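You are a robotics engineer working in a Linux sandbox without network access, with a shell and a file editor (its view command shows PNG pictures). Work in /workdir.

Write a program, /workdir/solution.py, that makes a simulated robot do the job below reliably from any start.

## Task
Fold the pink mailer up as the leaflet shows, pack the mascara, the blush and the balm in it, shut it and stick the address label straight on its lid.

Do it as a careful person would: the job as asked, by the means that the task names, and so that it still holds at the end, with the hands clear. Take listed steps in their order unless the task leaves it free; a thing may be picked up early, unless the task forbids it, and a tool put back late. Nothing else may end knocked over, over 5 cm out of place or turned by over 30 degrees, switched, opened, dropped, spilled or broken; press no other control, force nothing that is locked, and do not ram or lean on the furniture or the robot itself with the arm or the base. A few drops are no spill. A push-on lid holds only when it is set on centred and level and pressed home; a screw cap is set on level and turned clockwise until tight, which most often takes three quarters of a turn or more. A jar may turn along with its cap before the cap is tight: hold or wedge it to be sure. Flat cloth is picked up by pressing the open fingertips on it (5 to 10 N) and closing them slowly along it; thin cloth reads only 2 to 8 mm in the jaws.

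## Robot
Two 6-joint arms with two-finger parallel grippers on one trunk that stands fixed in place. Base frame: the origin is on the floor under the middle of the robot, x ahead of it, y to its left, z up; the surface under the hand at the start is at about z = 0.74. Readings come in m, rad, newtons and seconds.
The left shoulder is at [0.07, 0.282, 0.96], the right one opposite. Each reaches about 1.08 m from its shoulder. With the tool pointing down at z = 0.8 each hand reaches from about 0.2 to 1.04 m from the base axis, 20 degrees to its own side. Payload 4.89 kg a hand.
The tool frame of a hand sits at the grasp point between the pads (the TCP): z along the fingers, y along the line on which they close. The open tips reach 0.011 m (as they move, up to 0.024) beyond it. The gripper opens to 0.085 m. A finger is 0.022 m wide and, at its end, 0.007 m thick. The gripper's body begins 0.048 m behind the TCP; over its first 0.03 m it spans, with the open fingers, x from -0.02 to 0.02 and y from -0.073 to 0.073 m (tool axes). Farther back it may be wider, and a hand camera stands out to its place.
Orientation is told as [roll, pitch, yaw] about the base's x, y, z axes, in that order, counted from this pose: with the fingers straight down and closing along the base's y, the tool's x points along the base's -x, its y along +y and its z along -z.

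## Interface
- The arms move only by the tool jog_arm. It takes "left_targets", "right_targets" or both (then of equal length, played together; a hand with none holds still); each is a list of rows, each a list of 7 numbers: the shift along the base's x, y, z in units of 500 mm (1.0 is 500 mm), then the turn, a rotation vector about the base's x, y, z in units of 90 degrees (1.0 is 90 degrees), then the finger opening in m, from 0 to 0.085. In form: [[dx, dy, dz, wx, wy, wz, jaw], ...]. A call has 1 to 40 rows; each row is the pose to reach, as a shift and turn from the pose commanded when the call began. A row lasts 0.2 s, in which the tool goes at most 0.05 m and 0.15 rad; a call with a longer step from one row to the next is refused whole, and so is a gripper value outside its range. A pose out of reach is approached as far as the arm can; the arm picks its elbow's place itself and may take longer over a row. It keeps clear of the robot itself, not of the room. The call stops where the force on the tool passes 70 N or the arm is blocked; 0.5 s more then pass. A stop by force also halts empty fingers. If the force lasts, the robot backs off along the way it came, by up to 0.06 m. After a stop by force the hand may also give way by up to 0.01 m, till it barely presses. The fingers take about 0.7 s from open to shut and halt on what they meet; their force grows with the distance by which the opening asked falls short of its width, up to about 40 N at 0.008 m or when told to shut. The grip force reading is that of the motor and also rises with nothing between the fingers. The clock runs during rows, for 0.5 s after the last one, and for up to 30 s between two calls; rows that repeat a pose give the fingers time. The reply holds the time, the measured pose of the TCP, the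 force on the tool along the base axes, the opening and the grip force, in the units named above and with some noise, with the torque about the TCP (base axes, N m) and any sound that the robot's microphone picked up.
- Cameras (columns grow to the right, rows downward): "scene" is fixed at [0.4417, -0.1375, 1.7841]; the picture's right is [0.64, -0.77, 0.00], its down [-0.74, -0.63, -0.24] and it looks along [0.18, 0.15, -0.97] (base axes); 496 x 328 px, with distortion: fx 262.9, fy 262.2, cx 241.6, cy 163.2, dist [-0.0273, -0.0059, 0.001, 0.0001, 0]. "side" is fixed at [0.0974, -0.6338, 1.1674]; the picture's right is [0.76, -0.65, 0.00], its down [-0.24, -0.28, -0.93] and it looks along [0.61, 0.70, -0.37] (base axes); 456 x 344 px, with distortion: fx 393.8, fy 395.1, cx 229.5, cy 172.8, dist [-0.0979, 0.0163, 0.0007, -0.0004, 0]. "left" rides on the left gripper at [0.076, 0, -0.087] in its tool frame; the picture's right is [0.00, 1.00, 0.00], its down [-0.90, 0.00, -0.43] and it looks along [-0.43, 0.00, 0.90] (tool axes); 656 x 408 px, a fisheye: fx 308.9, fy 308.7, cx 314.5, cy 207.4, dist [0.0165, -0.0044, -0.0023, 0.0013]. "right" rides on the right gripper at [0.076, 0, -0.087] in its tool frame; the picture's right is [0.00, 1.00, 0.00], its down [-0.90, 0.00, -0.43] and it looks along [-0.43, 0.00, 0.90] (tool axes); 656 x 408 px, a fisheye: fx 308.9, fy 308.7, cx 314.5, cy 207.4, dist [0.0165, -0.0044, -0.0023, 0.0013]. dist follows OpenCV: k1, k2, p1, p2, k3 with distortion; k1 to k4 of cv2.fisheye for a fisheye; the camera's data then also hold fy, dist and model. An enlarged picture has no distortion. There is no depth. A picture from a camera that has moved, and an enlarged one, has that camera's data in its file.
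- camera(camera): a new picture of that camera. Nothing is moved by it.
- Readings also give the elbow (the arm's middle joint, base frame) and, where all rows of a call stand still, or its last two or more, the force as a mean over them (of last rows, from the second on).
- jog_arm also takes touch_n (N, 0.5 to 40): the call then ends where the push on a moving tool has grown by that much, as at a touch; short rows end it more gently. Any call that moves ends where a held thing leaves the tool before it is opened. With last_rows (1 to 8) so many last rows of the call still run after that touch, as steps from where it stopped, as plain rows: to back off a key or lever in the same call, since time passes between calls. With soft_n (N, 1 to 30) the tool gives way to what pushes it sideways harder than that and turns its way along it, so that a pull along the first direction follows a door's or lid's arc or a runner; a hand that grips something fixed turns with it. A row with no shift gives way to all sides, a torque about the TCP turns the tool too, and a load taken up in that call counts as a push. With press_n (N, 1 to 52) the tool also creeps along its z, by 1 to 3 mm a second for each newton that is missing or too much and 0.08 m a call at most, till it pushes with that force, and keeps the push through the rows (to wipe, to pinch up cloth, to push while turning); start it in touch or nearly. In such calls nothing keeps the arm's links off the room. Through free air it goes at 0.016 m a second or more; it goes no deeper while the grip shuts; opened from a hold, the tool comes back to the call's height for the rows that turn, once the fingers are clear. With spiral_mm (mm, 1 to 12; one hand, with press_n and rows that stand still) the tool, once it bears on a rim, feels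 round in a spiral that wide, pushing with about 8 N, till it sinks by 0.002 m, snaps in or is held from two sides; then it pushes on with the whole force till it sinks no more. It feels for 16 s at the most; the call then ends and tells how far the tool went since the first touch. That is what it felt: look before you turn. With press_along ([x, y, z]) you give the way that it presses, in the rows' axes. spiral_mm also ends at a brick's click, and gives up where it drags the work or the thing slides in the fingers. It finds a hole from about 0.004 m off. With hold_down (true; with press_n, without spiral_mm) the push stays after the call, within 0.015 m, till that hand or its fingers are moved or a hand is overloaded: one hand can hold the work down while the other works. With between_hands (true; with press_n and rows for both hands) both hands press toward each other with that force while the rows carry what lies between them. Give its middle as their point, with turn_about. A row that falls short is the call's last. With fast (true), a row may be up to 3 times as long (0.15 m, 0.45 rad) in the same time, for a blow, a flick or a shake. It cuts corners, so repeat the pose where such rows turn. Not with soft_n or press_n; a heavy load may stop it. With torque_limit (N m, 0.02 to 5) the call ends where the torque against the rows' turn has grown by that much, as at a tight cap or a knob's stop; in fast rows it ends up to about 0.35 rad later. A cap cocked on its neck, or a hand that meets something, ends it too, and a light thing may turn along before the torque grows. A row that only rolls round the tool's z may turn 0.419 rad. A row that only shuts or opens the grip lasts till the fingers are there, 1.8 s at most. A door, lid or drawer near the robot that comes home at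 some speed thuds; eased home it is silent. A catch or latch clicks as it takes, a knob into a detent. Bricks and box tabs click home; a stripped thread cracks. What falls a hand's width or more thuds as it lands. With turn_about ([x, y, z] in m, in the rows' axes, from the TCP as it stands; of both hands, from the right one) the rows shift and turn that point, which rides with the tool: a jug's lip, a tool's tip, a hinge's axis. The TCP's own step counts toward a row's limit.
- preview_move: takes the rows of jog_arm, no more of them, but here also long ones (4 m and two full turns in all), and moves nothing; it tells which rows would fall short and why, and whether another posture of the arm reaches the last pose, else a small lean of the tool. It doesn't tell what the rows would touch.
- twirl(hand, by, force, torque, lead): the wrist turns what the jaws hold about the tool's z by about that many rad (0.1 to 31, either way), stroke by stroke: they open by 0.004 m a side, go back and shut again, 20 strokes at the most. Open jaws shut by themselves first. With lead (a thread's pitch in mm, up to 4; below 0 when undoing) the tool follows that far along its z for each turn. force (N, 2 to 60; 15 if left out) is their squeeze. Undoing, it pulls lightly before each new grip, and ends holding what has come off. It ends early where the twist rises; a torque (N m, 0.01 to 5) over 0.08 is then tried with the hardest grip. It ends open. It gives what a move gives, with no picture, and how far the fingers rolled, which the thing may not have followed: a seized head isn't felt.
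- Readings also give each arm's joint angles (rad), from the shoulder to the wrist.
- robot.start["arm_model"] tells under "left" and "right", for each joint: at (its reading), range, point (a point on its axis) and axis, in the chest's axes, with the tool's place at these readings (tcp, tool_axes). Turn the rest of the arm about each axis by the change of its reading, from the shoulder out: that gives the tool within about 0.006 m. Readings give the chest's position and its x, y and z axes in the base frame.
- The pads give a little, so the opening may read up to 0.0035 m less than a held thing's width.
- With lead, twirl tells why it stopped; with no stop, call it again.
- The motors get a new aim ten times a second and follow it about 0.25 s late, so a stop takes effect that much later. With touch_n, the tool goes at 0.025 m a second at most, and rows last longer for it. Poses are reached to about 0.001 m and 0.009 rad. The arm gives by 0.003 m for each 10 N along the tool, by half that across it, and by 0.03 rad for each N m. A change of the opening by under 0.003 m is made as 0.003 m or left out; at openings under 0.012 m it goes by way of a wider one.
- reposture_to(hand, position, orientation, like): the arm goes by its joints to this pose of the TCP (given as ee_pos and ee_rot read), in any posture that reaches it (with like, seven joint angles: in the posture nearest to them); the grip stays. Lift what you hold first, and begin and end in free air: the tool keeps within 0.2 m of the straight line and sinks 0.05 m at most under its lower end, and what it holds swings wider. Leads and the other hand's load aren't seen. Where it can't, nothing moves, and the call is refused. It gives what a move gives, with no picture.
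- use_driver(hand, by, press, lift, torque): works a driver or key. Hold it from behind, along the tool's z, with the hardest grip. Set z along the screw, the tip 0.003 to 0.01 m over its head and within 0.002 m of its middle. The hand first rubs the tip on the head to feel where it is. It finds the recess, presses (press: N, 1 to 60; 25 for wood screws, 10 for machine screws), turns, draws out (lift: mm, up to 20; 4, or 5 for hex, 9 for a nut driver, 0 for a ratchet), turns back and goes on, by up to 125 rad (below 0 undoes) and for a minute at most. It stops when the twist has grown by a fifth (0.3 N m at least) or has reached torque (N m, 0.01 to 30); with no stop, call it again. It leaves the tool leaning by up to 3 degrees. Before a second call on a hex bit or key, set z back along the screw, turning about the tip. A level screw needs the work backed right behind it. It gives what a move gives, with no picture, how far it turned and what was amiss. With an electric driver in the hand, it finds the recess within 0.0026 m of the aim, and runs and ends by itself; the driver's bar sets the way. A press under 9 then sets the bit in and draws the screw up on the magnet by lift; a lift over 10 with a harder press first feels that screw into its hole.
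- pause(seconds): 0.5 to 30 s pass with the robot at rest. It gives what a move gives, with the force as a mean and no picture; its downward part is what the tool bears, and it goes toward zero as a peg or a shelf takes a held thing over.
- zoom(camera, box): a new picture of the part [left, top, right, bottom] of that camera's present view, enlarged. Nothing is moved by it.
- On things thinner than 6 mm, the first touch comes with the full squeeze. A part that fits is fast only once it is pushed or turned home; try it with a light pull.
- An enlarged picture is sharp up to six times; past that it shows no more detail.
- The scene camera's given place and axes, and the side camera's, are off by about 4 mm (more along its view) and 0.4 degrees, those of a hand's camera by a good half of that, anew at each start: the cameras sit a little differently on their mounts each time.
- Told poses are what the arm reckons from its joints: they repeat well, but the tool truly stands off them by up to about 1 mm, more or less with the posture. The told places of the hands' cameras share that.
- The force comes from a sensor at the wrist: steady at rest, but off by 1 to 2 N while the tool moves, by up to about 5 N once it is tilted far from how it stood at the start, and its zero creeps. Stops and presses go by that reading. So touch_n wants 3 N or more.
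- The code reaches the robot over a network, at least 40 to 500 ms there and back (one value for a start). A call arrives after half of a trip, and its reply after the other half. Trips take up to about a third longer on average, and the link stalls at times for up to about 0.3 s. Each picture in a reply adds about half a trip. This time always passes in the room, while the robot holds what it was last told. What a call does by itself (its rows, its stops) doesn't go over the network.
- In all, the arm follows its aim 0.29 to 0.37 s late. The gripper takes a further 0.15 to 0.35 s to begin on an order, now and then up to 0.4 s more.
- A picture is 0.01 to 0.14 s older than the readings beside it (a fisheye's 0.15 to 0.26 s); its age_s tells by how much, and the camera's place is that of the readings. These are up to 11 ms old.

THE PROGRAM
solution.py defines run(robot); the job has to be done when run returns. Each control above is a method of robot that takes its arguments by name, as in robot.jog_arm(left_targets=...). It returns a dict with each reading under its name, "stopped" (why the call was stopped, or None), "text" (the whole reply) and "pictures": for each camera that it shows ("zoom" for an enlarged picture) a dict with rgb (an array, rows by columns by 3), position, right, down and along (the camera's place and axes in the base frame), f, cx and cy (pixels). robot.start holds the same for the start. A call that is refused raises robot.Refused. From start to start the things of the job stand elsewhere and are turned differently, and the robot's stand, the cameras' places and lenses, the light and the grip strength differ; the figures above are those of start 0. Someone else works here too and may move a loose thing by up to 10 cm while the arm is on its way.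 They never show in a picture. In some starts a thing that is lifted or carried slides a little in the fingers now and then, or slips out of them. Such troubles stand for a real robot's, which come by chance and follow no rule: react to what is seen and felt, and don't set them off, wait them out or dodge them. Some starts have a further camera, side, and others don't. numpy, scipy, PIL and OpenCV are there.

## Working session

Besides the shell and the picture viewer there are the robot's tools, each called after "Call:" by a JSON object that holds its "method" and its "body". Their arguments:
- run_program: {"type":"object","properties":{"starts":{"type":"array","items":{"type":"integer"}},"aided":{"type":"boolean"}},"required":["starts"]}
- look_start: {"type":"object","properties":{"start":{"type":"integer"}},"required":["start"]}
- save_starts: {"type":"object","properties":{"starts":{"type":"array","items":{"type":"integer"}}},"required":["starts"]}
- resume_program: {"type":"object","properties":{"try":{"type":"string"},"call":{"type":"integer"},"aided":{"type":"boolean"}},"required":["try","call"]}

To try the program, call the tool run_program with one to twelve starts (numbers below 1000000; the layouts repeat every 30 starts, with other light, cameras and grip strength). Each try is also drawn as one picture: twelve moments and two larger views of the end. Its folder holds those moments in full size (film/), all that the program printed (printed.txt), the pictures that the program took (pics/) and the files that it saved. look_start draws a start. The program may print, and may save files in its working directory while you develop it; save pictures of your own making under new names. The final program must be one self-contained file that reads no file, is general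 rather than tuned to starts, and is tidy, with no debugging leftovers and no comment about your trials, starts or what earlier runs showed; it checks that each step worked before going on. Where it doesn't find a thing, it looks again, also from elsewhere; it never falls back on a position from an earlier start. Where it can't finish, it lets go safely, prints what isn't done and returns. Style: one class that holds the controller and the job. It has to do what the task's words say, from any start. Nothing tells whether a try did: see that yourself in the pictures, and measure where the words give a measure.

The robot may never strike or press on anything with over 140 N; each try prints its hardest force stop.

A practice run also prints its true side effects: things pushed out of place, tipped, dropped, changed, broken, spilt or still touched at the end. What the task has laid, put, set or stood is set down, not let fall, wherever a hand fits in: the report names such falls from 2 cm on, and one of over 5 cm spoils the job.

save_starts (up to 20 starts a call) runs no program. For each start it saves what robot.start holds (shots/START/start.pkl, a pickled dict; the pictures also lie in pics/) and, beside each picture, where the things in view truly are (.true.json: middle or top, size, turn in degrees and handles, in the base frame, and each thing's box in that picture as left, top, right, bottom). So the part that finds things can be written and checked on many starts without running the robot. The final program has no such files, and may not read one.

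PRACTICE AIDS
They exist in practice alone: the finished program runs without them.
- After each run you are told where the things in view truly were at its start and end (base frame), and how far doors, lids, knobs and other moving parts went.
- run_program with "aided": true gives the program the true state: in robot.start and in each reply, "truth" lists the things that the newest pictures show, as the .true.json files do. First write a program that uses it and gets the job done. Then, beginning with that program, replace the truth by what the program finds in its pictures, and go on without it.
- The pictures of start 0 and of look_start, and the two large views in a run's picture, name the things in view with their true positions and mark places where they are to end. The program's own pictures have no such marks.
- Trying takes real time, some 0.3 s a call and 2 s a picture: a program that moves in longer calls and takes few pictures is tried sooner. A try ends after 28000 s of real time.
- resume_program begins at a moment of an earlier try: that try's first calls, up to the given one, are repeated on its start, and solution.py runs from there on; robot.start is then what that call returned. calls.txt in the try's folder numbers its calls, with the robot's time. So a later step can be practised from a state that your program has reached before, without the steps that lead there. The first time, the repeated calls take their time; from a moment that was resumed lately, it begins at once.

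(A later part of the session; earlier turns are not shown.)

Call:
{"method": "resume_program", "body": {"try": "058_start13", "call": 132, "aided": true}}

```text
start 13: the program ran to its end; ended at 513 s after 93 calls; force stops 0; side effects: none; picture: runs/062_start13/film.png
truly, at the start (base frame, m): pink mailer middle [0.546, 0.097, 0.741], turned -108.0 degrees; mascara middle [0.74, 0.313, 0.749], turned 124.0 degrees; pink mailer inside top [0.55, 0.096, 0.743], turned -108.0 degrees; blush middle [0.475, 0.353, 0.748], turned 41.0 degrees; balm middle [0.487, -0.218, 0.748], turned -38.0 degrees; address label middle [0.58, -0.31, 0.815], turned -70.0 degrees; pink mailer left inner wall middle [0.61, 0.291, 0.741], turned to 0.0 degrees (shut 90.0, open 0.0); pink mailer left wall top middle [0.599, 0.258, 0.741], turned to 0.0 degrees (shut 90.0, open 0.0); pink mailer left outer wall middle [0.588, 0.225, 0.741], turned to 0.0 degrees (shut 90.0, open 0.0); label feeder middle [0.613, -0.298, 0.777], turned -70.0 degrees; pink mailer left back ear middle [0.673, 0.19, 0.741], turned to 0.0 degrees (shut 90.0, open 0.0); pink mailer right inner wall middle [0.483, -0.097, 0.741], turned to 0.0 degrees (shut 90.0, open 0.0); pink mailer right wall top middle [0.494, -0.065, 0.741], turned to 0.0 degrees (shut 90.0, open 0.0); pink mailer right back ear middle [0.594, -0.053, 0.741], turned to 0.0 degrees (shut 90.0, open 0.0); pink mailer right outer wall middle [0.504, -0.031, 0.741], turned to 0.0 degrees (shut 90.0, open 0.0); pink mailer left front ear middle [0.499, 0.247, 0.741], turned to -0.0 degrees (shut 90.0, open 0.0)
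truly, at the end (base frame, m): pink mailer middle [0.493, 0.051, 0.741], turned -91.0 degrees; mascara middle [0.74, 0.313, 0.749], turned 124.0 degrees; pink mailer inside top [0.497, 0.051, 0.743], turned -91.0 degrees; blush middle [0.475, 0.353, 0.748], turned 41.0 degrees; balm middle [0.47, -0.23, 0.748], turned -38.0 degrees; address label middle [0.58, -0.31, 0.815], turned -70.0 degrees; pink mailer tuck flap middle [0.558, 0.049, 0.952], turned to 1.3 degrees (shut 90.0, open 0.0); pink mailer left lid wing middle [0.543, 0.159, 0.866], turned to 42.2 degrees (shut 90.0, open 0.0); pink mailer right lid wing middle [0.554, -0.066, 0.865], turned to 1.3 degrees (shut 90.0, open 0.0); pink mailer lid middle [0.557, 0.049, 0.864], turned to -0.4 degrees (shut 90.0, open 0.0); pink mailer right wall top middle [0.491, -0.05, 0.805], turned to 81.0 degrees (shut 90.0, open 0.0); pink mailer left wall top middle [0.495, 0.151, 0.805], turned to 80.1 degrees (shut 90.0, open 0.0); pink mailer right back ear middle [0.525, -0.05, 0.772], turned to 89.5 degrees (shut 90.0, open 0.0); pink mailer right inner wall middle [0.491, -0.046, 0.775], turned to 98.3 degrees (shut 90.0, open 0.0); pink mailer left back ear middle [0.529, 0.15, 0.772], turned to 89.5 degrees (shut 90.0, open 0.0); pink mailer left inner wall middle [0.494, 0.147, 0.775], turned to 99.1 degrees (shut 90.0, open 0.0)
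truly, parts that move: pink mailer left inner wall turns from 90 (shut) to 0 (open) degrees: 0 at the start, 0 to 107.7 on the way, 99.1 at the end; pink mailer left wall top turns from 90 (shut) to 0 (open) degrees: 0 at the start, -0.1 to 98.5 on the way, 80.1 at the end; pink mailer left outer wall turns from 90 (shut) to 0 (open) degrees: 0 at the start, 0 to 102.2 on the way, 89.6 at the end; pink mailer left back ear turns from 90 (shut) to 0 (open) degrees: 0 at the start, 0 to 112.7 on the way, 89.5 at the end; pink mailer right inner wall turns from 90 (shut) to 0 (open) degrees: 0 at the start, 0 to 110 on the way, 98.3 at the end; pink mailer right wall top turns from 90 (shut) to 0 (open) degrees: 0 at the start, -0.1 to 99.6 on the way, 81 at the end; pink mailer right back ear turns from 90 (shut) to 0 (open) degrees: 0 at the start, 0 to 90 on the way, 89.5 at the end; pink mailer right outer wall turns from 90 (shut) to 0 (open) degrees: 0 at the start, 0 to 90.4 on the way, 89.6 at the end
calls 225 t=513 real 305s M493,51,-91 LLwing=42 LWtop=80 LIwall=99 RWtop=81 RIwall=98
```

```bash
cd /workdir && ls && cat tmp/lg.sh && wc -l src/*.py && ls runs | tail -20
```

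```text
core.py
exp.py
exp2.py
pics
runs
shots
solution.py
src
start0
tmp
#!/bin/bash
# lg.sh run_start from to [width]
awk -v a=$2 -v b=$3 '/^[0-9]/{n=$1} n>=a&&n<=b' runs/$1/log.txt | grep -v '## spot' | sed -e 's/jog_arm t=[0-9]* //' -e 's/<[a-z_]*:[0-9]*//' -e 's/ the readings are.*|/ |/' -e 's/STOP stopped in row \([0-9]*\)[^:]*: \(.\{20\}\)[^|]*\(heard:[^|]*\)|/STOP\1 \2 \3|/' -e 's/STOP stopped in row \([0-9]*\)[^:]*: \(.\{20\}\)[^|]*|/STOP\1 \2|/' -e 's/ g[0-9]* / /g' -e 's/wall=/w/g' -e 's/ear=/e/g' -e 's/top=/t/g' -e 's/wing=/g/g' | cut -c1-${4:-190}
  154 src/a_head.py
  137 src/b_motion.py
  299 src/c_vision.py
  136 src/d_layout.py
  227 src/e_fold.py
  211 src/f_close.py
 1164 total
054_start0
054_start3
055_start0
055_start3
055_start8
056_start3
057_start10
057_start13
057_start3
057_start8
058_start13
058_start14
058_start19
058_start25
058_start29
058_start3
059_start13
060_start13
061_start13
062_start13
```

```bash
cd /workdir && cat src/a_head.py src/b_motion.py
```

```text
"""Fold a mailer box, pack three cosmetics in it, shut it and stick the address label on its lid.

Lengths are in mm and angles in degrees. A place is (x, y, bearing) on the table, in the base frame.
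Points of a thing are given in its own frame, with z counted from the table top. The mailer's frame
sits in the middle of its base, with X to its right and Y toward its lid.
"""
import re
from contextlib import suppress
from functools import partial

import cv2
import numpy as np
from scipy.optimize import least_squares
from scipy.spatial import cKDTree
from scipy.spatial.transform import Rotation

X, Y, Z = np.eye(3)
DOWN = np.diag([-1.0, 1.0, -1.0])
SIDE = {"left": -1, "right": 1}
OTHER = {"left": "right", "right": "left"}
OUTWARD = {"left": 180, "right": 0}

TABLE_TOP = 740
FACING = -90  # bearing of a thing whose front faces the robot
HIGH = 290  # fingertips at this height clear the upright lid
WORK_Y = range(20, 111, 10)  # the mailer is worked on as far from the wall as the label feeder allows
FRONT_DEPTH = 100  # with the base this far behind the table's edge, the front wall juts out
SIDES_DEPTH = 18  # with the base here, the front corners of both side flaps jut out
LOCK_DEPTH = 85  # with the base here, the box cannot tip over the table's edge
EARS_X = 475  # nearer than this, an arm that reaches for a front ear meets the robot
PACK_X = 640  # far enough out for the hands to lean toward the robot
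STROKE = 60  # how far two hands can turn the flat mailer in one go
GRIP_HEIGHT = 7
EAR_REST = 55
FLAP_REST = 18
ROLL_LEAN = 30  # leant so far, a hand that pinches a side wall reaches its top with the palm
HANDOVER = 37  # the arms that pinch the wings can follow the lid this far
TRIES = 3
PIVOT = np.array([0, 50, 0])  # middle of the flat mailer
LID_HINGE = np.array([0, 61.5, 64.7])
LID_LENGTH = 119
LID_TOP = 66

# Length, width, height, and the spot (X, Y) in the mailer; packed in this order.
ITEMS = {"blush": (66, 44, 17, (-4, 8)), "mascara": (95, 32, 18, (-55, 4)), "balm": (44, 44, 16, (54, -14))}
LABEL_SIZE = (91, 96)
FEEDER_SIZE = (120, 118)
FEEDER_TOP = 75
FEEDER_BEHIND_LABEL = 34.5
BEARINGS = {"mailer": range(-180, 180, 5), "label": range(-150, -29, 5), "balm": [FACING]}


def sin(degrees):
    return np.sin(np.radians(degrees))


def cos(degrees):
    return np.cos(np.radians(degrees))


def wrap(degrees, period=360):
    return (degrees + period / 2) % period - period / 2


def turn(axis, degrees):
    return Rotation.from_rotvec(np.radians(degrees) * np.asarray(axis, float)).as_matrix()


def heading(degrees):
    return np.array([cos(degrees), sin(degrees), 0])


def forward(degrees):
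    """Direction tipped from straight up toward the mailer's front."""
    return np.array([0, -sin(degrees), cos(degrees)])


def to_base(place, points):
    return np.asarray(points, float) @ turn(Z, place[2]).T + [place[0], place[1], TABLE_TOP]


def to_local(place, points):
    return (np.asarray(points, float) - [place[0], place[1], TABLE_TOP]) @ turn(Z, place[2])


def outline(corners, z=0.0):
    """Points every few mm round a level polygon."""
    corners = np.array([(x, y, z) for x, y in corners])
    sides = zip(corners, np.roll(corners, -1, axis=0))
    return np.vstack([np.linspace(a, b, int(np.linalg.norm(b - a) / 4) + 1, endpoint=False) for a, b in sides])


def rectangle(size, z=0.0, y=0.0):
    return outline(np.array([(-1, -1), (1, -1), (1, 1), (-1, 1)]) * size / 2 + (0, y), z)


def mailer_panels():
    """Name -> (parent, point on the hinge, direction away from the hinge, outline) of the flat mailer."""
    def across(half):
        return half + [(-x, y) for x, y in half[::-1]]

    def along(half):
        return half + [(x, -y) for x, y in half[::-1]]

    ear = [(99.5, 64.5), (157, 64.5), (157, 106), (133, 120), (99.5, 122)]
    wing = [(93 + w, 127 + w * w / 55) for w in np.linspace(0, 53, 8)] + [(146, 219), (93, 237)]
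    tuck_corner = [(67.5 + 20 * cos(a), 281.5 + 20 * sin(a)) for a in range(0, 91, 15)]
    front = [(2, -113), (8, -116), (11, -124), (100, -124), (100, -61.5)]
    inner = [(173, 58), (234, 56), (234, 43), (237, 41), (237, 23), (234, 21)]
    panels = {
        "base": (None, 0, Y, across([(103, -61.5), (103, 61.5)])),
        "front wall": ("base", 61.5, -Y, across(front)),
        "back wall": ("base", 61.5, Y, across([(100, 61.5), (100, 125)])),
        "lid": ("back wall", 125, Y, across([(93, 125), (93, 244)])),
        "tuck flap": ("lid", 244, Y, across([(87.5, 244)] + tuck_corner)),
    }
    for side, sign in SIDE.items():
        for name, parent, hinge, corners in (
                ("front ear", "front wall", 99.5, [(x, -y) for x, y in ear]),
                ("back ear", "back wall", 99.5, ear),
                ("lid wing", "lid", 93, wing),
                ("outer wall", "base", 103, along([(103, 63), (166.5, 63)])),
                ("wall top", f"{side} outer wall", 166.5, along([(166.5, 61), (173, 59)])),
                ("inner wall", f"{side} wall top", 173, along(inner))):
            panels[f"{side} {name}"] = (parent, hinge, sign * X, [(sign * x, y) for x, y in corners])
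    return {name: (parent, hinge * away + 1.2 * Z, away, outline(corners, 1.2))
            for name, (parent, hinge, away, corners) in panels.items()}


PANELS = mailer_panels()
FLAT = np.vstack([rim for *_, rim in PANELS.values()])[::3]
# The parts of the feeder's black top that show to the left of the label, to its right and behind it.
FEEDER_RIMS = [rectangle((6, 100), y=35) - 53 * X, rectangle((6, 100), y=35) + 53 * X, rectangle((110, 34), y=71)]


class MailerJob:
    """Controller and job. A step that goes wrong raises RuntimeError; the caller looks and tries again."""

    def __init__(self, robot):
        self.robot = robot
        self.reply = robot.start
        self.aim = {hand: self.measured(hand) for hand in SIDE}
        self.jaw = {hand: min(85, self.width(hand)) for hand in SIDE}
        self.clicks = 0
        self.mounts = {camera: np.zeros(6) for camera in ("scene", "left", "right")}
        self.places = {}
        self.folds = dict.fromkeys(PANELS, 0.0)
        self.unchecked = []
        self.last_look = (None, [])
        self.table_edge = None
        self.work_y = WORK_Y[0]
        self.twist = 0
        self.smoothed = False

    # ------------------------------------------------------------------ moving

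    def measured(self, hand):
        axes = Rotation.from_euler("xyz", self.reply[f"{hand}_ee_rot"]).as_matrix() @ DOWN
        return np.array(self.reply[f"{hand}_ee_pos"]) * 1000, axes

    def width(self, hand):
        return self.reply[f"{hand}_gripper_width"] * 1000

    def load(self, hand):
        """Force with which the hand presses down."""
        return self.reply[f"{hand}_wrist_force"][2]

    @staticmethod
    def overhang(jaw):
        """How far the fingertips reach beyond the grasp point at this opening."""
        return np.interp(jaw or 0, [0, 15, 30, 50, 70, 85], [24, 24.3, 23.3, 21, 16.2, 11])

    def fingertip(self, hand):
        position, axes = self.measured(hand)
        return to_local(self.places["mailer"], position + axes[:, 2] * self.overhang(self.width(hand)))

    def oriented(self, tip, wrist, camera, jaw=None, place=None):
        """Pose with the fingertips at tip, and the wrist and the camera in the given directions."""
        place = self.places["mailer"] if place is None else place
        camera = camera - wrist * (camera @ wrist)
        camera = camera / np.linalg.norm(camera)
        axes = turn(Z, place[2]) @ np.column_stack([camera, np.cross(camera, wrist), -wrist])
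        return to_base(place, tip) - axes[:, 2] * self.overhang(jaw), axes, jaw

    def pose(self, tip, cam=-90, lean=(0, 0), jaw=None, place=None):
        """Pose of an upright hand with its camera at bearing cam, then leant (toward bearing, by degrees)."""
        tilt = turn(heading(lean[0] + 90), lean[1])
        return self.oriented(tip, tilt @ Z, tilt @ heading(cam), jaw, place)

    def raised(self, hand, by, jaw=None):
        position, axes = self.aim[hand]
        return position + by * Z, axes, jaw

    def rows(self, paths, step, swing):
        """Cut the hands' lists of poses into rows that keep in step with each other."""
        rows = {hand: [(*self.aim[hand], self.jaw[hand])] for hand in paths}
        for index in range(max(map(len, paths.values()))):
            legs = {}
            for hand, path in paths.items():
                position, axes, jaw = path[min(index, len(path) - 1)]
                start, start_axes, start_jaw = rows[hand][-1]
                spin = Rotation.from_matrix(axes @ start_axes.T).as_rotvec()
                legs[hand] = position - start, spin, start_jaw if jaw is None else jaw
            count = int(np.ceil(max(max(np.linalg.norm(shift) / step, np.linalg.norm(spin) / swing, 1)
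                                    for shift, spin, _ in legs.values())))
            for hand, (shift, spin, jaw) in legs.items():
                start, start_axes, _ = rows[hand][-1]
                rows[hand] += [(start + shift * t, Rotation.from_rotvec(spin * t).as_matrix() @ start_axes, jaw)
                               for t in np.arange(1, count + 1) / count]
        return {hand: poses[1:] for hand, poses in rows.items()}

    def targets(self, hand, rows):
        start, start_axes = self.aim[hand]
        return [[*((position - start) / 500).tolist(),
                 *(Rotation.from_matrix(axes @ start_axes.T).as_rotvec() / (np.pi / 2)).tolist(),
                 float(jaw) / 1000] for position, axes, jaw in rows]

    def move(self, paths, step=40, swing=0.13, rest=0, carrying=False, **options):
        """Take each hand through a pose or a list of poses. Tells whether a touch ended the move."""
        paths = {hand: path if isinstance(path, list) else [path] for hand, path in paths.items()}
        rows = {hand: poses + poses[-1:] * rest for hand, poses in self.rows(paths, step, swing).items()}
        done, total = 0, max(map(len, rows.values()))
        while done < total:
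            part = {hand: poses[done:done + 40] for hand, poses in rows.items()}
            targets = {f"{hand}_targets": self.targets(hand, poses) for hand, poses in part.items()}
            self.reply = self.robot.jog_arm(**targets, **options)
            self.clicks += "".join(re.findall(r"heard:.*", self.reply["text"])).count("click")
            stopped = self.reply["stopped"]
            misses = [self.settle(hand, poses[-1], stopped or "press_n" in options)
                      for hand, poses in part.items()]
            if not stopped:
                if max(misses) > 22:
                    raise RuntimeError("a pose was out of reach")
                done += 40
            elif "left the tool" in stopped and not carrying:
                # Fingers that only push a flap are taken for holding it.
                done += max(1, int(re.search(r"row (\d+)", stopped).group(1)) - 1)
            elif "touch_n" in options and "changed" in stopped:
                return True
            else:
                raise RuntimeError(stopped)
        return False

    def settle(self, hand, pose, interrupted):
        """Note where the hand is aimed after a call, and tell by how much it missed the pose."""
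        position, axes, self.jaw[hand] = pose
        miss = np.linalg.norm(self.measured(hand)[0] - position)
        free = np.linalg.norm(self.reply[f"{hand}_wrist_force"]) < 2.5
        adrift = interrupted or miss > 22 or (free and miss > 1.6)
        self.aim[hand] = self.measured(hand) if adrift else (position, axes)
        return miss

    def grip(self, hands, jaw, rest=2):
        self.move({hand: self.raised(hand, 0, jaw) for hand in hands}, rest=rest)

    def hold_down(self, hand, x, y, lean, cam=-90):
        """Pin the card to the table with shut fingertips; the push stays on until let_go."""
        spots = [self.pose((x, y, z), cam, lean, jaw=0) for z in (HIGH, 8 + 5.4 * sin(lean[1]))]
        self.move({hand: spots}, rest=1)
        self.move({hand: self.raised(hand, 0)}, rest=6, press_n=25, press_along=[0, 0, -1], hold_down=True)
        if self.load(hand) < 12 or not -3 < self.fingertip(hand)[2] < 11:
            raise RuntimeError("the card is not pinned to the table")

    def let_go(self, hand):
        self.move({hand: self.raised(hand, 45)}, rest=1)
        self.aim[hand] = self.measured(hand)

    def rise(self, hands=tuple(SIDE)):
        """Lift the hands straight up, clear of everything on the table."""
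        gaps = {hand: TABLE_TOP + HIGH - self.aim[hand][0][2] for hand in hands}
        paths = {hand: self.raised(hand, gap) for hand, gap in gaps.items() if gap > 30}
        if paths:
            self.move(paths)

    def make_way(self):
        """Take both hands high up to the sides of the work place, with their cameras toward the robot."""
        place = (max(500, self.places["mailer"][0]), self.work_y, FACING)
        self.rise()
        self.move({hand: self.pose((sign * 240, 0, HIGH), place=place) for hand, sign in SIDE.items()})

    def back_off(self):
        """Draw both hands out along their fingers after a mishap, the one that holds the work last."""
        for hand in sorted(SIDE, key=self.load):
            position, axes = self.aim[hand]
            if position[2] < TABLE_TOP + HIGH - 30:
                if self.width(hand) > 1.5:
                    self.grip([hand], min(85, self.width(hand) + 14))
                self.move({hand: (position - 70 * axes[:, 2], axes, None)}, step=15, rest=1)
                self.aim[hand] = self.measured(hand)
        self.rise()
```

```bash
cd /workdir && cat src/c_vision.py src/d_layout.py
```

```text
    # ------------------------------------------------------------------ seeing

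    def picture(self, camera):
        return self.developed(camera, self.robot.camera(camera=camera)["pictures"][camera])

    @staticmethod
    def developed(camera, shot):
        """Add a map for each colour that is looked for, scaled so that 1 is the threshold."""
        image = cv2.GaussianBlur(np.asarray(shot["rgb"], np.float32), (0, 0), 0.8) + 2
        pixels = image[::4, ::4].reshape(-1, 3)
        pixels = pixels[pixels.max(axis=1) < 250]
        chroma, cast = np.log(pixels[:, ::2] / pixels[:, 1:2]), np.zeros(2)
        for width in (0.2, 0.12, 0.06, 0.06):
            weight = pixels[:, 1] ** 2 * np.exp(-((chroma - cast) ** 2).sum(axis=1) / (2 * width ** 2))
            cast = weight @ chroma / weight.sum()
        red, green, blue = np.moveaxis(image / np.exp([cast[0], 0, cast[1]]).astype(np.float32), -1, 0)
        total = red + green + blue + 30
        light = green / np.float32(np.percentile(green, 80))
        pink = (red - green - 1.5 * np.maximum(green - blue, 0)) / total / 0.042
        maps = {"light": light, "mailer": pink, "label": light / 0.55, "stuck label": 2 - pink,
                "mascara": np.minimum(red - green, green - blue) / total / 0.033,
                "blush": (green - np.maximum(red, blue)) / total / 0.03,
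                "balm": (blue - np.maximum(red, green)) / total / 0.04}
        # The gap between the black fingers would pass for the label on its black feeder.
        maps["label"][int(shot["cy"] + 0.1 * shot["f"]):] = np.nan
        return {**shot, "camera": camera, "maps": maps, "eye": np.array(shot["position"]) * 1000,
                "axes": np.column_stack([shot["right"], shot["down"], shot["along"]])}

    def project(self, picture, points):
        mount = self.mounts[picture["camera"]]
        rays = (points - picture["eye"]) @ picture["axes"] - mount[:3]
        x, y, z = np.moveaxis(rays + np.cross(rays, np.radians(mount[3:])), -1, 0)
        if picture.get("model") == "fisheye":
            radius = np.maximum(np.hypot(x, y), 1e-6)
            angle = np.minimum(np.arctan2(radius, z), 1.6)
            scale = angle * np.polyval([*picture["dist"][::-1], 1], angle ** 2) / radius
            u, v = x * scale, y * scale
        else:
            k1, k2, p1, p2, k3 = picture.get("dist", np.zeros(5))
            x, y = x / np.maximum(z, 1), y / np.maximum(z, 1)
            square = np.minimum(x * x + y * y, 2)
            scale = np.polyval([k3, k2, k1, 1], square)
            u = x * scale + 2 * p1 * x * y + p2 * (square + 2 * x * x)
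            v = y * scale + 2 * p2 * x * y + p1 * (square + 2 * y * y)
        return np.stack([picture["f"] * u + picture["cx"], picture.get("fy", picture["f"]) * v + picture["cy"]], -1)

    @staticmethod
    def sample(image, pixels, beyond=np.nan):
        pixels = pixels.astype(np.float32)
        return cv2.remap(image, pixels[..., 0], pixels[..., 1], cv2.INTER_LINEAR, borderValue=beyond)

    @staticmethod
    def filled(shape, polygons):
        mask = np.zeros(shape, np.uint8)
        for polygon in polygons:
            cv2.fillPoly(mask, [np.round(polygon * 16).astype(np.int32)], 1, shift=4)
        return mask

    @staticmethod
    def mean_over(image, area):
        return cv2.filter2D(image, -1, np.float32(area / area.sum()), borderType=cv2.BORDER_REPLICATE)

    def faces(self, name, place, eye, folds=None):
        """Outlines, in the base frame, that together cover a thing as it is seen from eye."""
        if name == "mailer":
            return self.mailer_faces(place, eye, folds or self.folds)
        if name not in ITEMS:
            return [to_base(place, rectangle(LABEL_SIZE, FEEDER_TOP if name == "label" else LID_TOP - 1))]
        length, width, height, _ = ITEMS[name]
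        if length == width:
            rim = np.array([heading(a) * width / 2 for a in range(0, 360, 10)])
        else:
            rim = rectangle((width, length))
        return [to_base(place, rim + z * Z) for z in np.linspace(0, height, 4)]

    @staticmethod
    def mailer_faces(place, eye, folds):
        frames, faces = {None: (turn(Z, place[2]), to_base(place, np.zeros(3)))}, []
        for name, (parent, hinge, away, rim) in PANELS.items():
            axes, origin = frames[parent]
            folded = axes @ turn(np.cross(away, Z), folds[name])
            origin = origin + (axes - folded) @ hinge
            frames[name] = folded, origin
            face, normal = rim @ folded.T + origin, folded[:, 2]
            faces.append(face + 1.3 * normal * np.sign((eye - face[0]) @ normal))
        return faces

    def spot(self, name, pictures):
        """Search the whole table for a thing's shape and colour. Gives its rough place and how well it fits."""
        cell = 4
        height = FEEDER_TOP if name == "label" else ITEMS[name][2] if name in ITEMS else 2
        rows, columns = np.mgrid[-520:600:cell, 280:1080:cell]
        grid = np.stack([columns, rows, np.full(rows.shape, TABLE_TOP + height)], -1)
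        half = 75 if name == "mailer" else 30
        size = (2 * half + 1,) * 2
        bearings = BEARINGS.get(name, range(-180, 0, 10))
        if name == "mailer" and self.folds["back wall"] > 15:
            bearings = self.places[name][2] + np.arange(-40, 41, 5)
        best = (0, None)
        for picture in pictures:
            eye = picture["eye"]
            found = np.clip(self.sample(picture["maps"][name], self.project(picture, grid)) - 0.5, 0, 1)
            surely, maybe = np.nan_to_num(found), np.nan_to_num(found, nan=name == "label")
            near = self.places.get(name, eye)[:2] if name == "mailer" else eye[:2]
            for bearing in bearings:
                shadows = [eye + (face - eye) * (TABLE_TOP + height - eye[2]) / (face[:, 2:] - eye[2])
                           for face in self.faces(name, (*near, bearing), eye)]
                inside = self.filled(size, [(face[:, :2] - near) / cell + half for face in shadows])
                if name == "label":
                    around = [self.filled(size, [to_base((0, 0, bearing), rim)[:, :2] / cell + half])
                              for rim in FEEDER_RIMS]
                else:
                    around = [cv2.dilate(inside, np.ones((9, 9), np.uint8)) > inside]
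                score = self.mean_over(surely, inside) - np.max([self.mean_over(maybe, area) for area in around], 0)
                index = np.unravel_index(score.argmax(), score.shape)
                if score[index] > best[0]:
                    best = score[index], np.array([*grid[index][:2], bearing], float)
        return best[1], best[0]

    def edges(self, name, picture, faces, reach):
        """Match the outline of the faces with the nearest edges of the thing's colour in the picture.

        Gives the indices of the matched points, the edge and its normal at each, and how many were in view.
        """
        polygons = [self.project(picture, face) for face in faces]
        mask = self.filled(picture["maps"][name].shape, polygons).astype(np.float32)
        pixels = np.vstack(polygons)
        normals = np.vstack([np.roll(p, -1, axis=0) - np.roll(p, 1, axis=0) for p in polygons])[:, ::-1] * (1, -1)
        normals /= np.linalg.norm(normals, axis=1, keepdims=True) + 1e-9
        ahead, behind = self.sample(mask, pixels[:, None] + normals[:, None] * [[2], [-2]]).T
        index = np.flatnonzero(np.abs(ahead - behind) > 0.9)
        if not len(index):
            return index, pixels[index], normals[index], 0
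        pixels, normals = pixels[index], normals[index] * np.sign(behind - ahead)[index, None]
        offsets = np.arange(-reach - 4, reach + 5)
        rays = pixels[:, None] + normals[:, None] * offsets[:, None]
        colour = self.sample(picture["maps"][name], rays) - 1
        lit = self.sample(picture["maps"]["light"], rays) > (0.22 if name != "label" else 0)
        before, after = colour[:, 3:-4], colour[:, 4:-3]
        falls = ((before > 0) & (after <= 0) & (colour[:, 1:-6] > 0) & (colour[:, 6:-1] < 0) & (colour[:, 7:] < 0)
                 & lit[:, 7:])
        crossing = np.where(falls, offsets[3:-4] + before / np.where(falls, before - after, 1), np.inf)
        nearest = crossing[np.arange(len(index)), np.abs(crossing).argmin(axis=1)]
        hit = np.isfinite(nearest)
        in_view = (lit[:, reach + 8] & (lit[:, reach] | (colour[:, reach] > 0))) | hit
        return index[hit], pixels[hit] + normals[hit] * nearest[hit, None], normals[hit], in_view.sum()

    def fit(self, name, faces, guess, spread, pictures, reaches=(24, 12, 6, 3)):
        """Adjust the values that faces(values, eye) takes until its outline lies on the edges in the pictures.

        Gives the values and the share of the outline in view that lies on an edge.
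        """
        guess, spread = np.array(guess, float), np.array(spread, float)
        values = guess

        def misses(values, matches):
            return np.concatenate([
                ((self.project(picture, np.vstack(faces(values, picture["eye"]))[index]) - edge) * normal).sum(1)
                for picture, (index, edge, normal, _) in zip(pictures, matches)])

        def errors(values, matches, scale):
            miss = misses(values, matches) / scale
            return np.r_[np.sign(miss) * np.sqrt(np.log1p(miss ** 2)), 2 * (values - guess) / spread]

        for reach in reaches:
            matches = [self.edges(name, picture, faces(values, picture["eye"]), reach) for picture in pictures]
            values = least_squares(errors, values, x_scale=spread, max_nfev=8, args=(matches, reach / 3)).x
        in_view = sum(match[3] for match in matches)
        return values, (np.abs(misses(values, matches)) < 2).sum() / max(in_view, 30)

    def measure(self, name, place, pictures):
        return self.fit(name, partial(self.faces, name), place, [10, 10, 10], pictures, (14, 7, 3))

    def read_fold(self, panel, pictures):
        """Take for a crease the angle at which the mailer covers the pink in the pictures best."""
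        def agreement(angle):
            total = -3 * abs(angle - self.folds[panel])
            for picture in pictures:
                maps = picture["maps"]
                faces = self.faces("mailer", self.places["mailer"], picture["eye"], {**self.folds, panel: angle})
                mask = self.filled(maps["light"].shape, [self.project(picture, face) for face in faces]) > 0
                pink = maps["mailer"][mask] > 1
                total += pink.sum() - (~pink & (maps["light"][mask] > 0.22)).sum()
            return total

        self.folds[panel] = max([self.folds[panel], *range(-40 if panel == "lid" else 0, 101, 10)], key=agreement)

    def fit_mailer(self, pictures, panels):
        def faces(values, eye):
            return self.faces("mailer", values[:3], eye, {**self.folds, **dict(zip(panels, values[3:]))})

        guess = [*self.places["mailer"], *(self.folds[panel] for panel in panels)]
        values, share = self.fit("mailer", faces, guess, [30, 30, 15] + [6] * len(panels), pictures)
        self.places["mailer"] = values[:3]
        self.folds.update(zip(panels, values[3:]))
        return share

    def view_mailer(self, cam=None):
        """Pictures from both hands, from high above the mailer's left and right."""
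        place = (*to_base(self.places["mailer"], PIVOT)[:2], FACING)
        self.rise()
        self.move({hand: self.pose((sign * (115 if cam is None else 150), 0, HIGH), cam or OUTWARD[hand], jaw=85,
                                   place=place) for hand, sign in SIDE.items()}, rest=2)
        return [self.picture(hand) for hand in SIDE]

    def expect(self, folds):
        """Note the angles at which a step is meant to leave creases; the next look checks them."""
        self.folds.update(folds)
        self.unchecked += [panel for panel in folds if panel not in self.unchecked]

    def look(self):
        """Measure where the mailer is and how its creases stand, unless nothing has moved since the last look."""
        if self.reply is self.last_look[0]:
            return self.last_look[1]
        place, folds = self.places["mailer"], dict(self.folds)
        for least in (0.7, 0.65, 0.55):
            pictures = self.view_mailer()
            for doubtful in (self.unchecked, 2 * list(PANELS)[1:]):
                for panel in doubtful:
                    self.read_fold(panel, pictures)
                loose = [panel for panel, angle in self.folds.items() if angle not in (0, 90)]
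                if self.fit_mailer(pictures, loose) > least:
                    self.unchecked, self.last_look = [], (self.reply, pictures)
                    return pictures
            self.places["mailer"], self.folds = place, dict(folds)
            self.search("mailer")
        raise RuntimeError("the mailer does not look as expected")

    def folded(self, least, *panels):
        self.look()
        return all(self.folds[panel] >= least for panel in panels)

    def search(self, *names):
        """Find things roughly, with the fixed camera and with the hands out to the sides."""
        self.rise()
        for x in (700, 820, 520):
            self.move({hand: self.pose((sign * 330, 0, 330), jaw=85, place=(x, 0, FACING))
                       for hand, sign in SIDE.items()}, rest=2)
            pictures = [self.picture(camera) for camera in self.mounts]
            for name in names:
                place, score = self.spot(name, {"mailer": pictures[:1], "label": pictures[1:]}.get(name, pictures))
                if score > 0.45:
                    self.places[name] = place
                    names = [other for other in names if other != name]
            if not names:
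                return
        raise RuntimeError("not found: " + ", ".join(names))

    def locate(self, name):
        """Measure a cosmetic or the label from close by. Gives the hand that then hovers over it."""
        for _ in range(4):
            before = self.places[name]
            hand = "left" if before[1] > self.work_y else "right"
            y, height = (45, 210) if name == "label" else (-40, 105)
            self.make_way()
            self.move({hand: [self.pose((0, y, z), jaw=85, place=before) for z in (HIGH, height)]}, rest=2)
            picture = self.picture(hand)
            place, score = self.spot(name, [picture])
            if score < 0.45:
                self.search(name)
                continue
            self.places[name], share = self.measure(name, place, [picture])
            if share > 0.3 and np.linalg.norm(self.places[name][:2] - before[:2]) < 30:
                return hand
        raise RuntimeError(f"the {name} cannot be made out")

    def calibrate(self, pictures):
        """Learn from several views of the flat mailer how the hand cameras sit on their mounts."""
        def faces(values, eye):
            self.mounts.update(left=values[3:9], right=values[9:])
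            return self.faces("mailer", values[:3], eye)

        guess = [*self.places["mailer"], *np.zeros(12)]
        values, share = self.fit("mailer", faces, guess, [30, 30, 15] + [2, 2, 2, 0.2, 0.2, 0.2] * 2, pictures)
        good = share > 0.7
        self.mounts.update(left=values[3:9] * good, right=values[9:] * good)
        self.places["mailer"] = values[:3]
        return good

    def find_table_edge(self, pictures):
        """The table's front edge runs along y; the floor in front of it is darker."""
        xs, ys = np.arange(300, 620), np.arange(-400, 450, 5)
        grid = np.stack([*np.meshgrid(xs, ys), np.full((len(ys), len(xs)), TABLE_TOP)], -1)
        steps = []
        for picture in pictures:
            pixels = self.project(picture, grid)
            light = np.log(self.sample(picture["maps"]["light"], pixels))
            light[(light < np.log(0.15)) | (self.sample(picture["maps"]["mailer"], pixels) > 0.5)] = np.nan
            steps.append(light[:, 4:] - light[:, :-4])
        steps = np.vstack(steps)
        seen = np.isfinite(steps).sum(axis=0) > 40
        profile = np.zeros(len(seen))
        profile[seen] = np.nanmedian(steps[:, seen], axis=0)
        if profile.max() < 0.08:
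            raise RuntimeError("the table's edge is not in view")
        peak = np.flatnonzero(profile > 0.6 * profile.max())
        peak = peak[peak > peak[-1] - 8]
        return np.average(xs[2:-2][peak], weights=profile[peak])


    # ------------------------------------------------------------------ making room

    def survey(self):
        self.search("mailer", "label", *ITEMS)
        pictures = self.view_mailer(cam=-90) + self.view_mailer()
        if not self.calibrate(pictures):
            raise RuntimeError("the flat mailer cannot be made out")
        edge = self.find_table_edge(pictures)
        self.locate("label")
        self.table_edge = edge
        feeder = self.feeder()
        gap = cKDTree(to_base(self.places["mailer"], FLAT)[:, :2]).query(feeder)[0].min()
        for self.work_y in WORK_Y:
            beside_hand = feeder[feeder[:, 0] < edge + 200, 1] > self.work_y - 290
            if not beside_hand.any() and self.sweep().query(feeder)[0].min() > min(20, gap - 3):
                break

    def feeder(self):
        rim = np.vstack([rectangle(FEEDER_SIZE, y=FEEDER_BEHIND_LABEL), rectangle(LABEL_SIZE)])
        return to_base(self.places["label"], rim)[:, :2]

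    def sweep(self):
        """Points of the table that the flat mailer passes over on its way to the work place."""
        place = self.places["mailer"]
        start, end = to_base(place, PIVOT)[:2], np.array([self.table_edge + FRONT_DEPTH + PIVOT[1], self.work_y])
        spin = wrap(FACING - place[2])
        route = [(*middle, place[2]) for middle in np.linspace(start, end, 20)]
        route += [(*end, place[2] + part) for part in np.linspace(0, spin, 40)]
        route += [(end[0] - back, end[1], FACING) for back in range(0, FRONT_DEPTH - SIDES_DEPTH, 10)]
        return cKDTree(np.vstack([to_base(stop, FLAT - PIVOT)[:, :2] for stop in route]))

    def room(self, name, points):
        """By how much a cosmetic at these points would clear the mailer's way, the work and the feeder."""
        radius = np.hypot(*ITEMS[name][:2]) / 2
        return np.min([self.sweep().query(points)[0] - radius - 10,
                       np.abs(points[..., 1] - self.work_y) - radius - 195,
                       cKDTree(self.feeder()).query(points)[0] - 60], axis=0)

    def crowded(self):
        """The cosmetics that lie in the way, the outermost first."""
        names = [name for name in ITEMS if self.room(name, self.places[name][:2]) < 0]
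        return sorted(names, key=lambda name: -abs(self.places[name][1] - self.work_y))

    def parking_place(self, name):
        """The nearest free place on the same side of the work."""
        start = self.places[name][:2]
        ys = np.arange(self.work_y + 200, self.work_y + 371, 10) if start[1] > self.work_y else np.arange(-430, 0, 10)
        spots = np.stack(np.meshgrid(self.table_edge + np.arange(70, 401, 10), ys), -1).reshape(-1, 2)
        others = cKDTree([self.places[other][:2] for other in ITEMS if other != name])
        room = np.minimum(self.room(name, spots), others.query(spots)[0] - 115)
        best = np.argmax(np.minimum(room, 15) - 0.05 * np.linalg.norm(spots - start, axis=1))
        return np.array([*spots[best], self.places[name][2]])

    def grasp(self, name):
        """Take hold of a cosmetic where it lies. Gives the hand and its lean, which is away from the feeder."""
        hand = self.locate(name)
        place, (length, width, _, _) = self.places[name], ITEMS[name]
        feeder = self.feeder()
        gap, nearest = cKDTree(feeder).query(place[:2])
        lean = (-90, 0)
        if length == width and gap < 100:
            x, y = place[:2] - feeder[nearest]
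            away = np.degrees(np.arctan2(y, x))
            place[2] = FACING + wrap(away, 180)
            lean = (away - place[2], np.interp(gap, [35, 60], [20, 0]))
        low = GRIP_HEIGHT + 11 * sin(lean[1])
        over = [self.pose(heading(lean[0]) * z * sin(lean[1]) + (low + z) * Z, lean=lean, jaw=width + 24, place=place)
                for z in (100, 20, 0)]
        self.move({hand: over[:2]}, rest=1)
        if self.move({hand: over[2]}, touch_n=5):
            raise RuntimeError(f"the fingers came down on the {name}")
        self.move({hand: self.pose(low * Z, lean=lean, jaw=width - 2.5, place=place)}, rest=3)
        if abs(self.width(hand) - width) > 4 or self.reply[f"{hand}_grasp_force"] < 4:
            raise RuntimeError(f"the {name} is not in the fingers")
        if length > width:
            held, share = self.measure(name, place, [self.picture(hand)])
            if share < 0.4 or np.linalg.norm(held[:2] - place[:2]) > 6:
                raise RuntimeError(f"the {name} is not held by its middle")
        return hand, lean

    def set_down(self, hand, name, pose):
        self.move({hand: pose}, step=15, rest=1, touch_n=5, carrying=True)
        self.grip([hand], ITEMS[name][1] + 5)

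    def carry_height(self, start, end):
        """A cosmetic is carried low, unless its way leads past the feeder."""
        way = np.linspace(start[:2], end[:2], 30)
        return FEEDER_TOP + 25 if cKDTree(self.feeder()).query(way)[0].min() < 70 else 35

    def make_room(self):
        for name in self.crowded():
            hand, lean = self.grasp(name)
            start, goal, jaw = self.places[name], self.parking_place(name), self.jaw[hand]
            low, high = GRIP_HEIGHT + 11 * sin(lean[1]), self.carry_height(start, goal)
            self.move({hand: [self.pose(z * Z, lean=lean, jaw=jaw, place=place)
                              for place, z in ((start, high), (goal, high), (goal, low + 9))]}, step=25, carrying=True)
            self.set_down(hand, name, self.pose(low * Z, lean=lean, jaw=jaw, place=goal))
            self.places[name] = goal

    def slide(self, goal):
        """Drag the mailer toward the goal under two fingertips. They slip a little, so they go a little farther."""
        flat = self.folds["back wall"] < 15
        pivot, radius, lean = (PIVOT, 125, 8) if flat else (12 * Y, 170, 15)
        if max(self.folds[f"{hand} outer wall"] for hand in SIDE) > FLAP_REST:
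            pivot, radius, lean = 5 * Y, 52, 20
        place = self.places["mailer"]
        start, end = to_base(place, pivot)[:2], to_base(goal, pivot)[:2]
        most = STROKE if flat and np.linalg.norm(end - start) < 30 else 5
        spin = np.clip(wrap(goal[2] - place[2]) * 1.15, -most, most)

        def tips(part, z):
            frame = (*(start + (end - start) * part), FACING + spin * (part - 0.55))
            return {hand: self.pose((sign * radius, 0, z), lean=(OUTWARD[hand], lean), jaw=0, place=frame)
                    for hand, sign in SIDE.items()}

        self.make_way()
        self.move(tips(0, 150))
        self.move(tips(0, 10), rest=1)
        self.move(tips(0, -1), step=4, rest=1)
        stops = [tips(part, -1) for part in np.linspace(0, 1.1, 11)[1:]]
        self.move({hand: [stop[hand] for stop in stops] for hand in SIDE}, step=15, rest=1)
        self.move(tips(1.1, 30), rest=1)
        bearing = place[2] + spin / 1.15
        self.places["mailer"] = np.array([*to_base((*end, bearing), -pivot)[:2], bearing])

    def bring(self, x, slack=1):
        """Slide the mailer until it faces the robot with the middle of its base at x."""
        goal = np.array([x, self.work_y, FACING])
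        for _ in range(10):
            self.look()
            miss = self.places["mailer"] - goal
            if np.all(np.abs([*miss[:2], wrap(miss[2])]) < slack * np.array([3.5, 12, 2])):
                return
            self.slide(goal)
        raise RuntimeError("the mailer does not slide into place")
```

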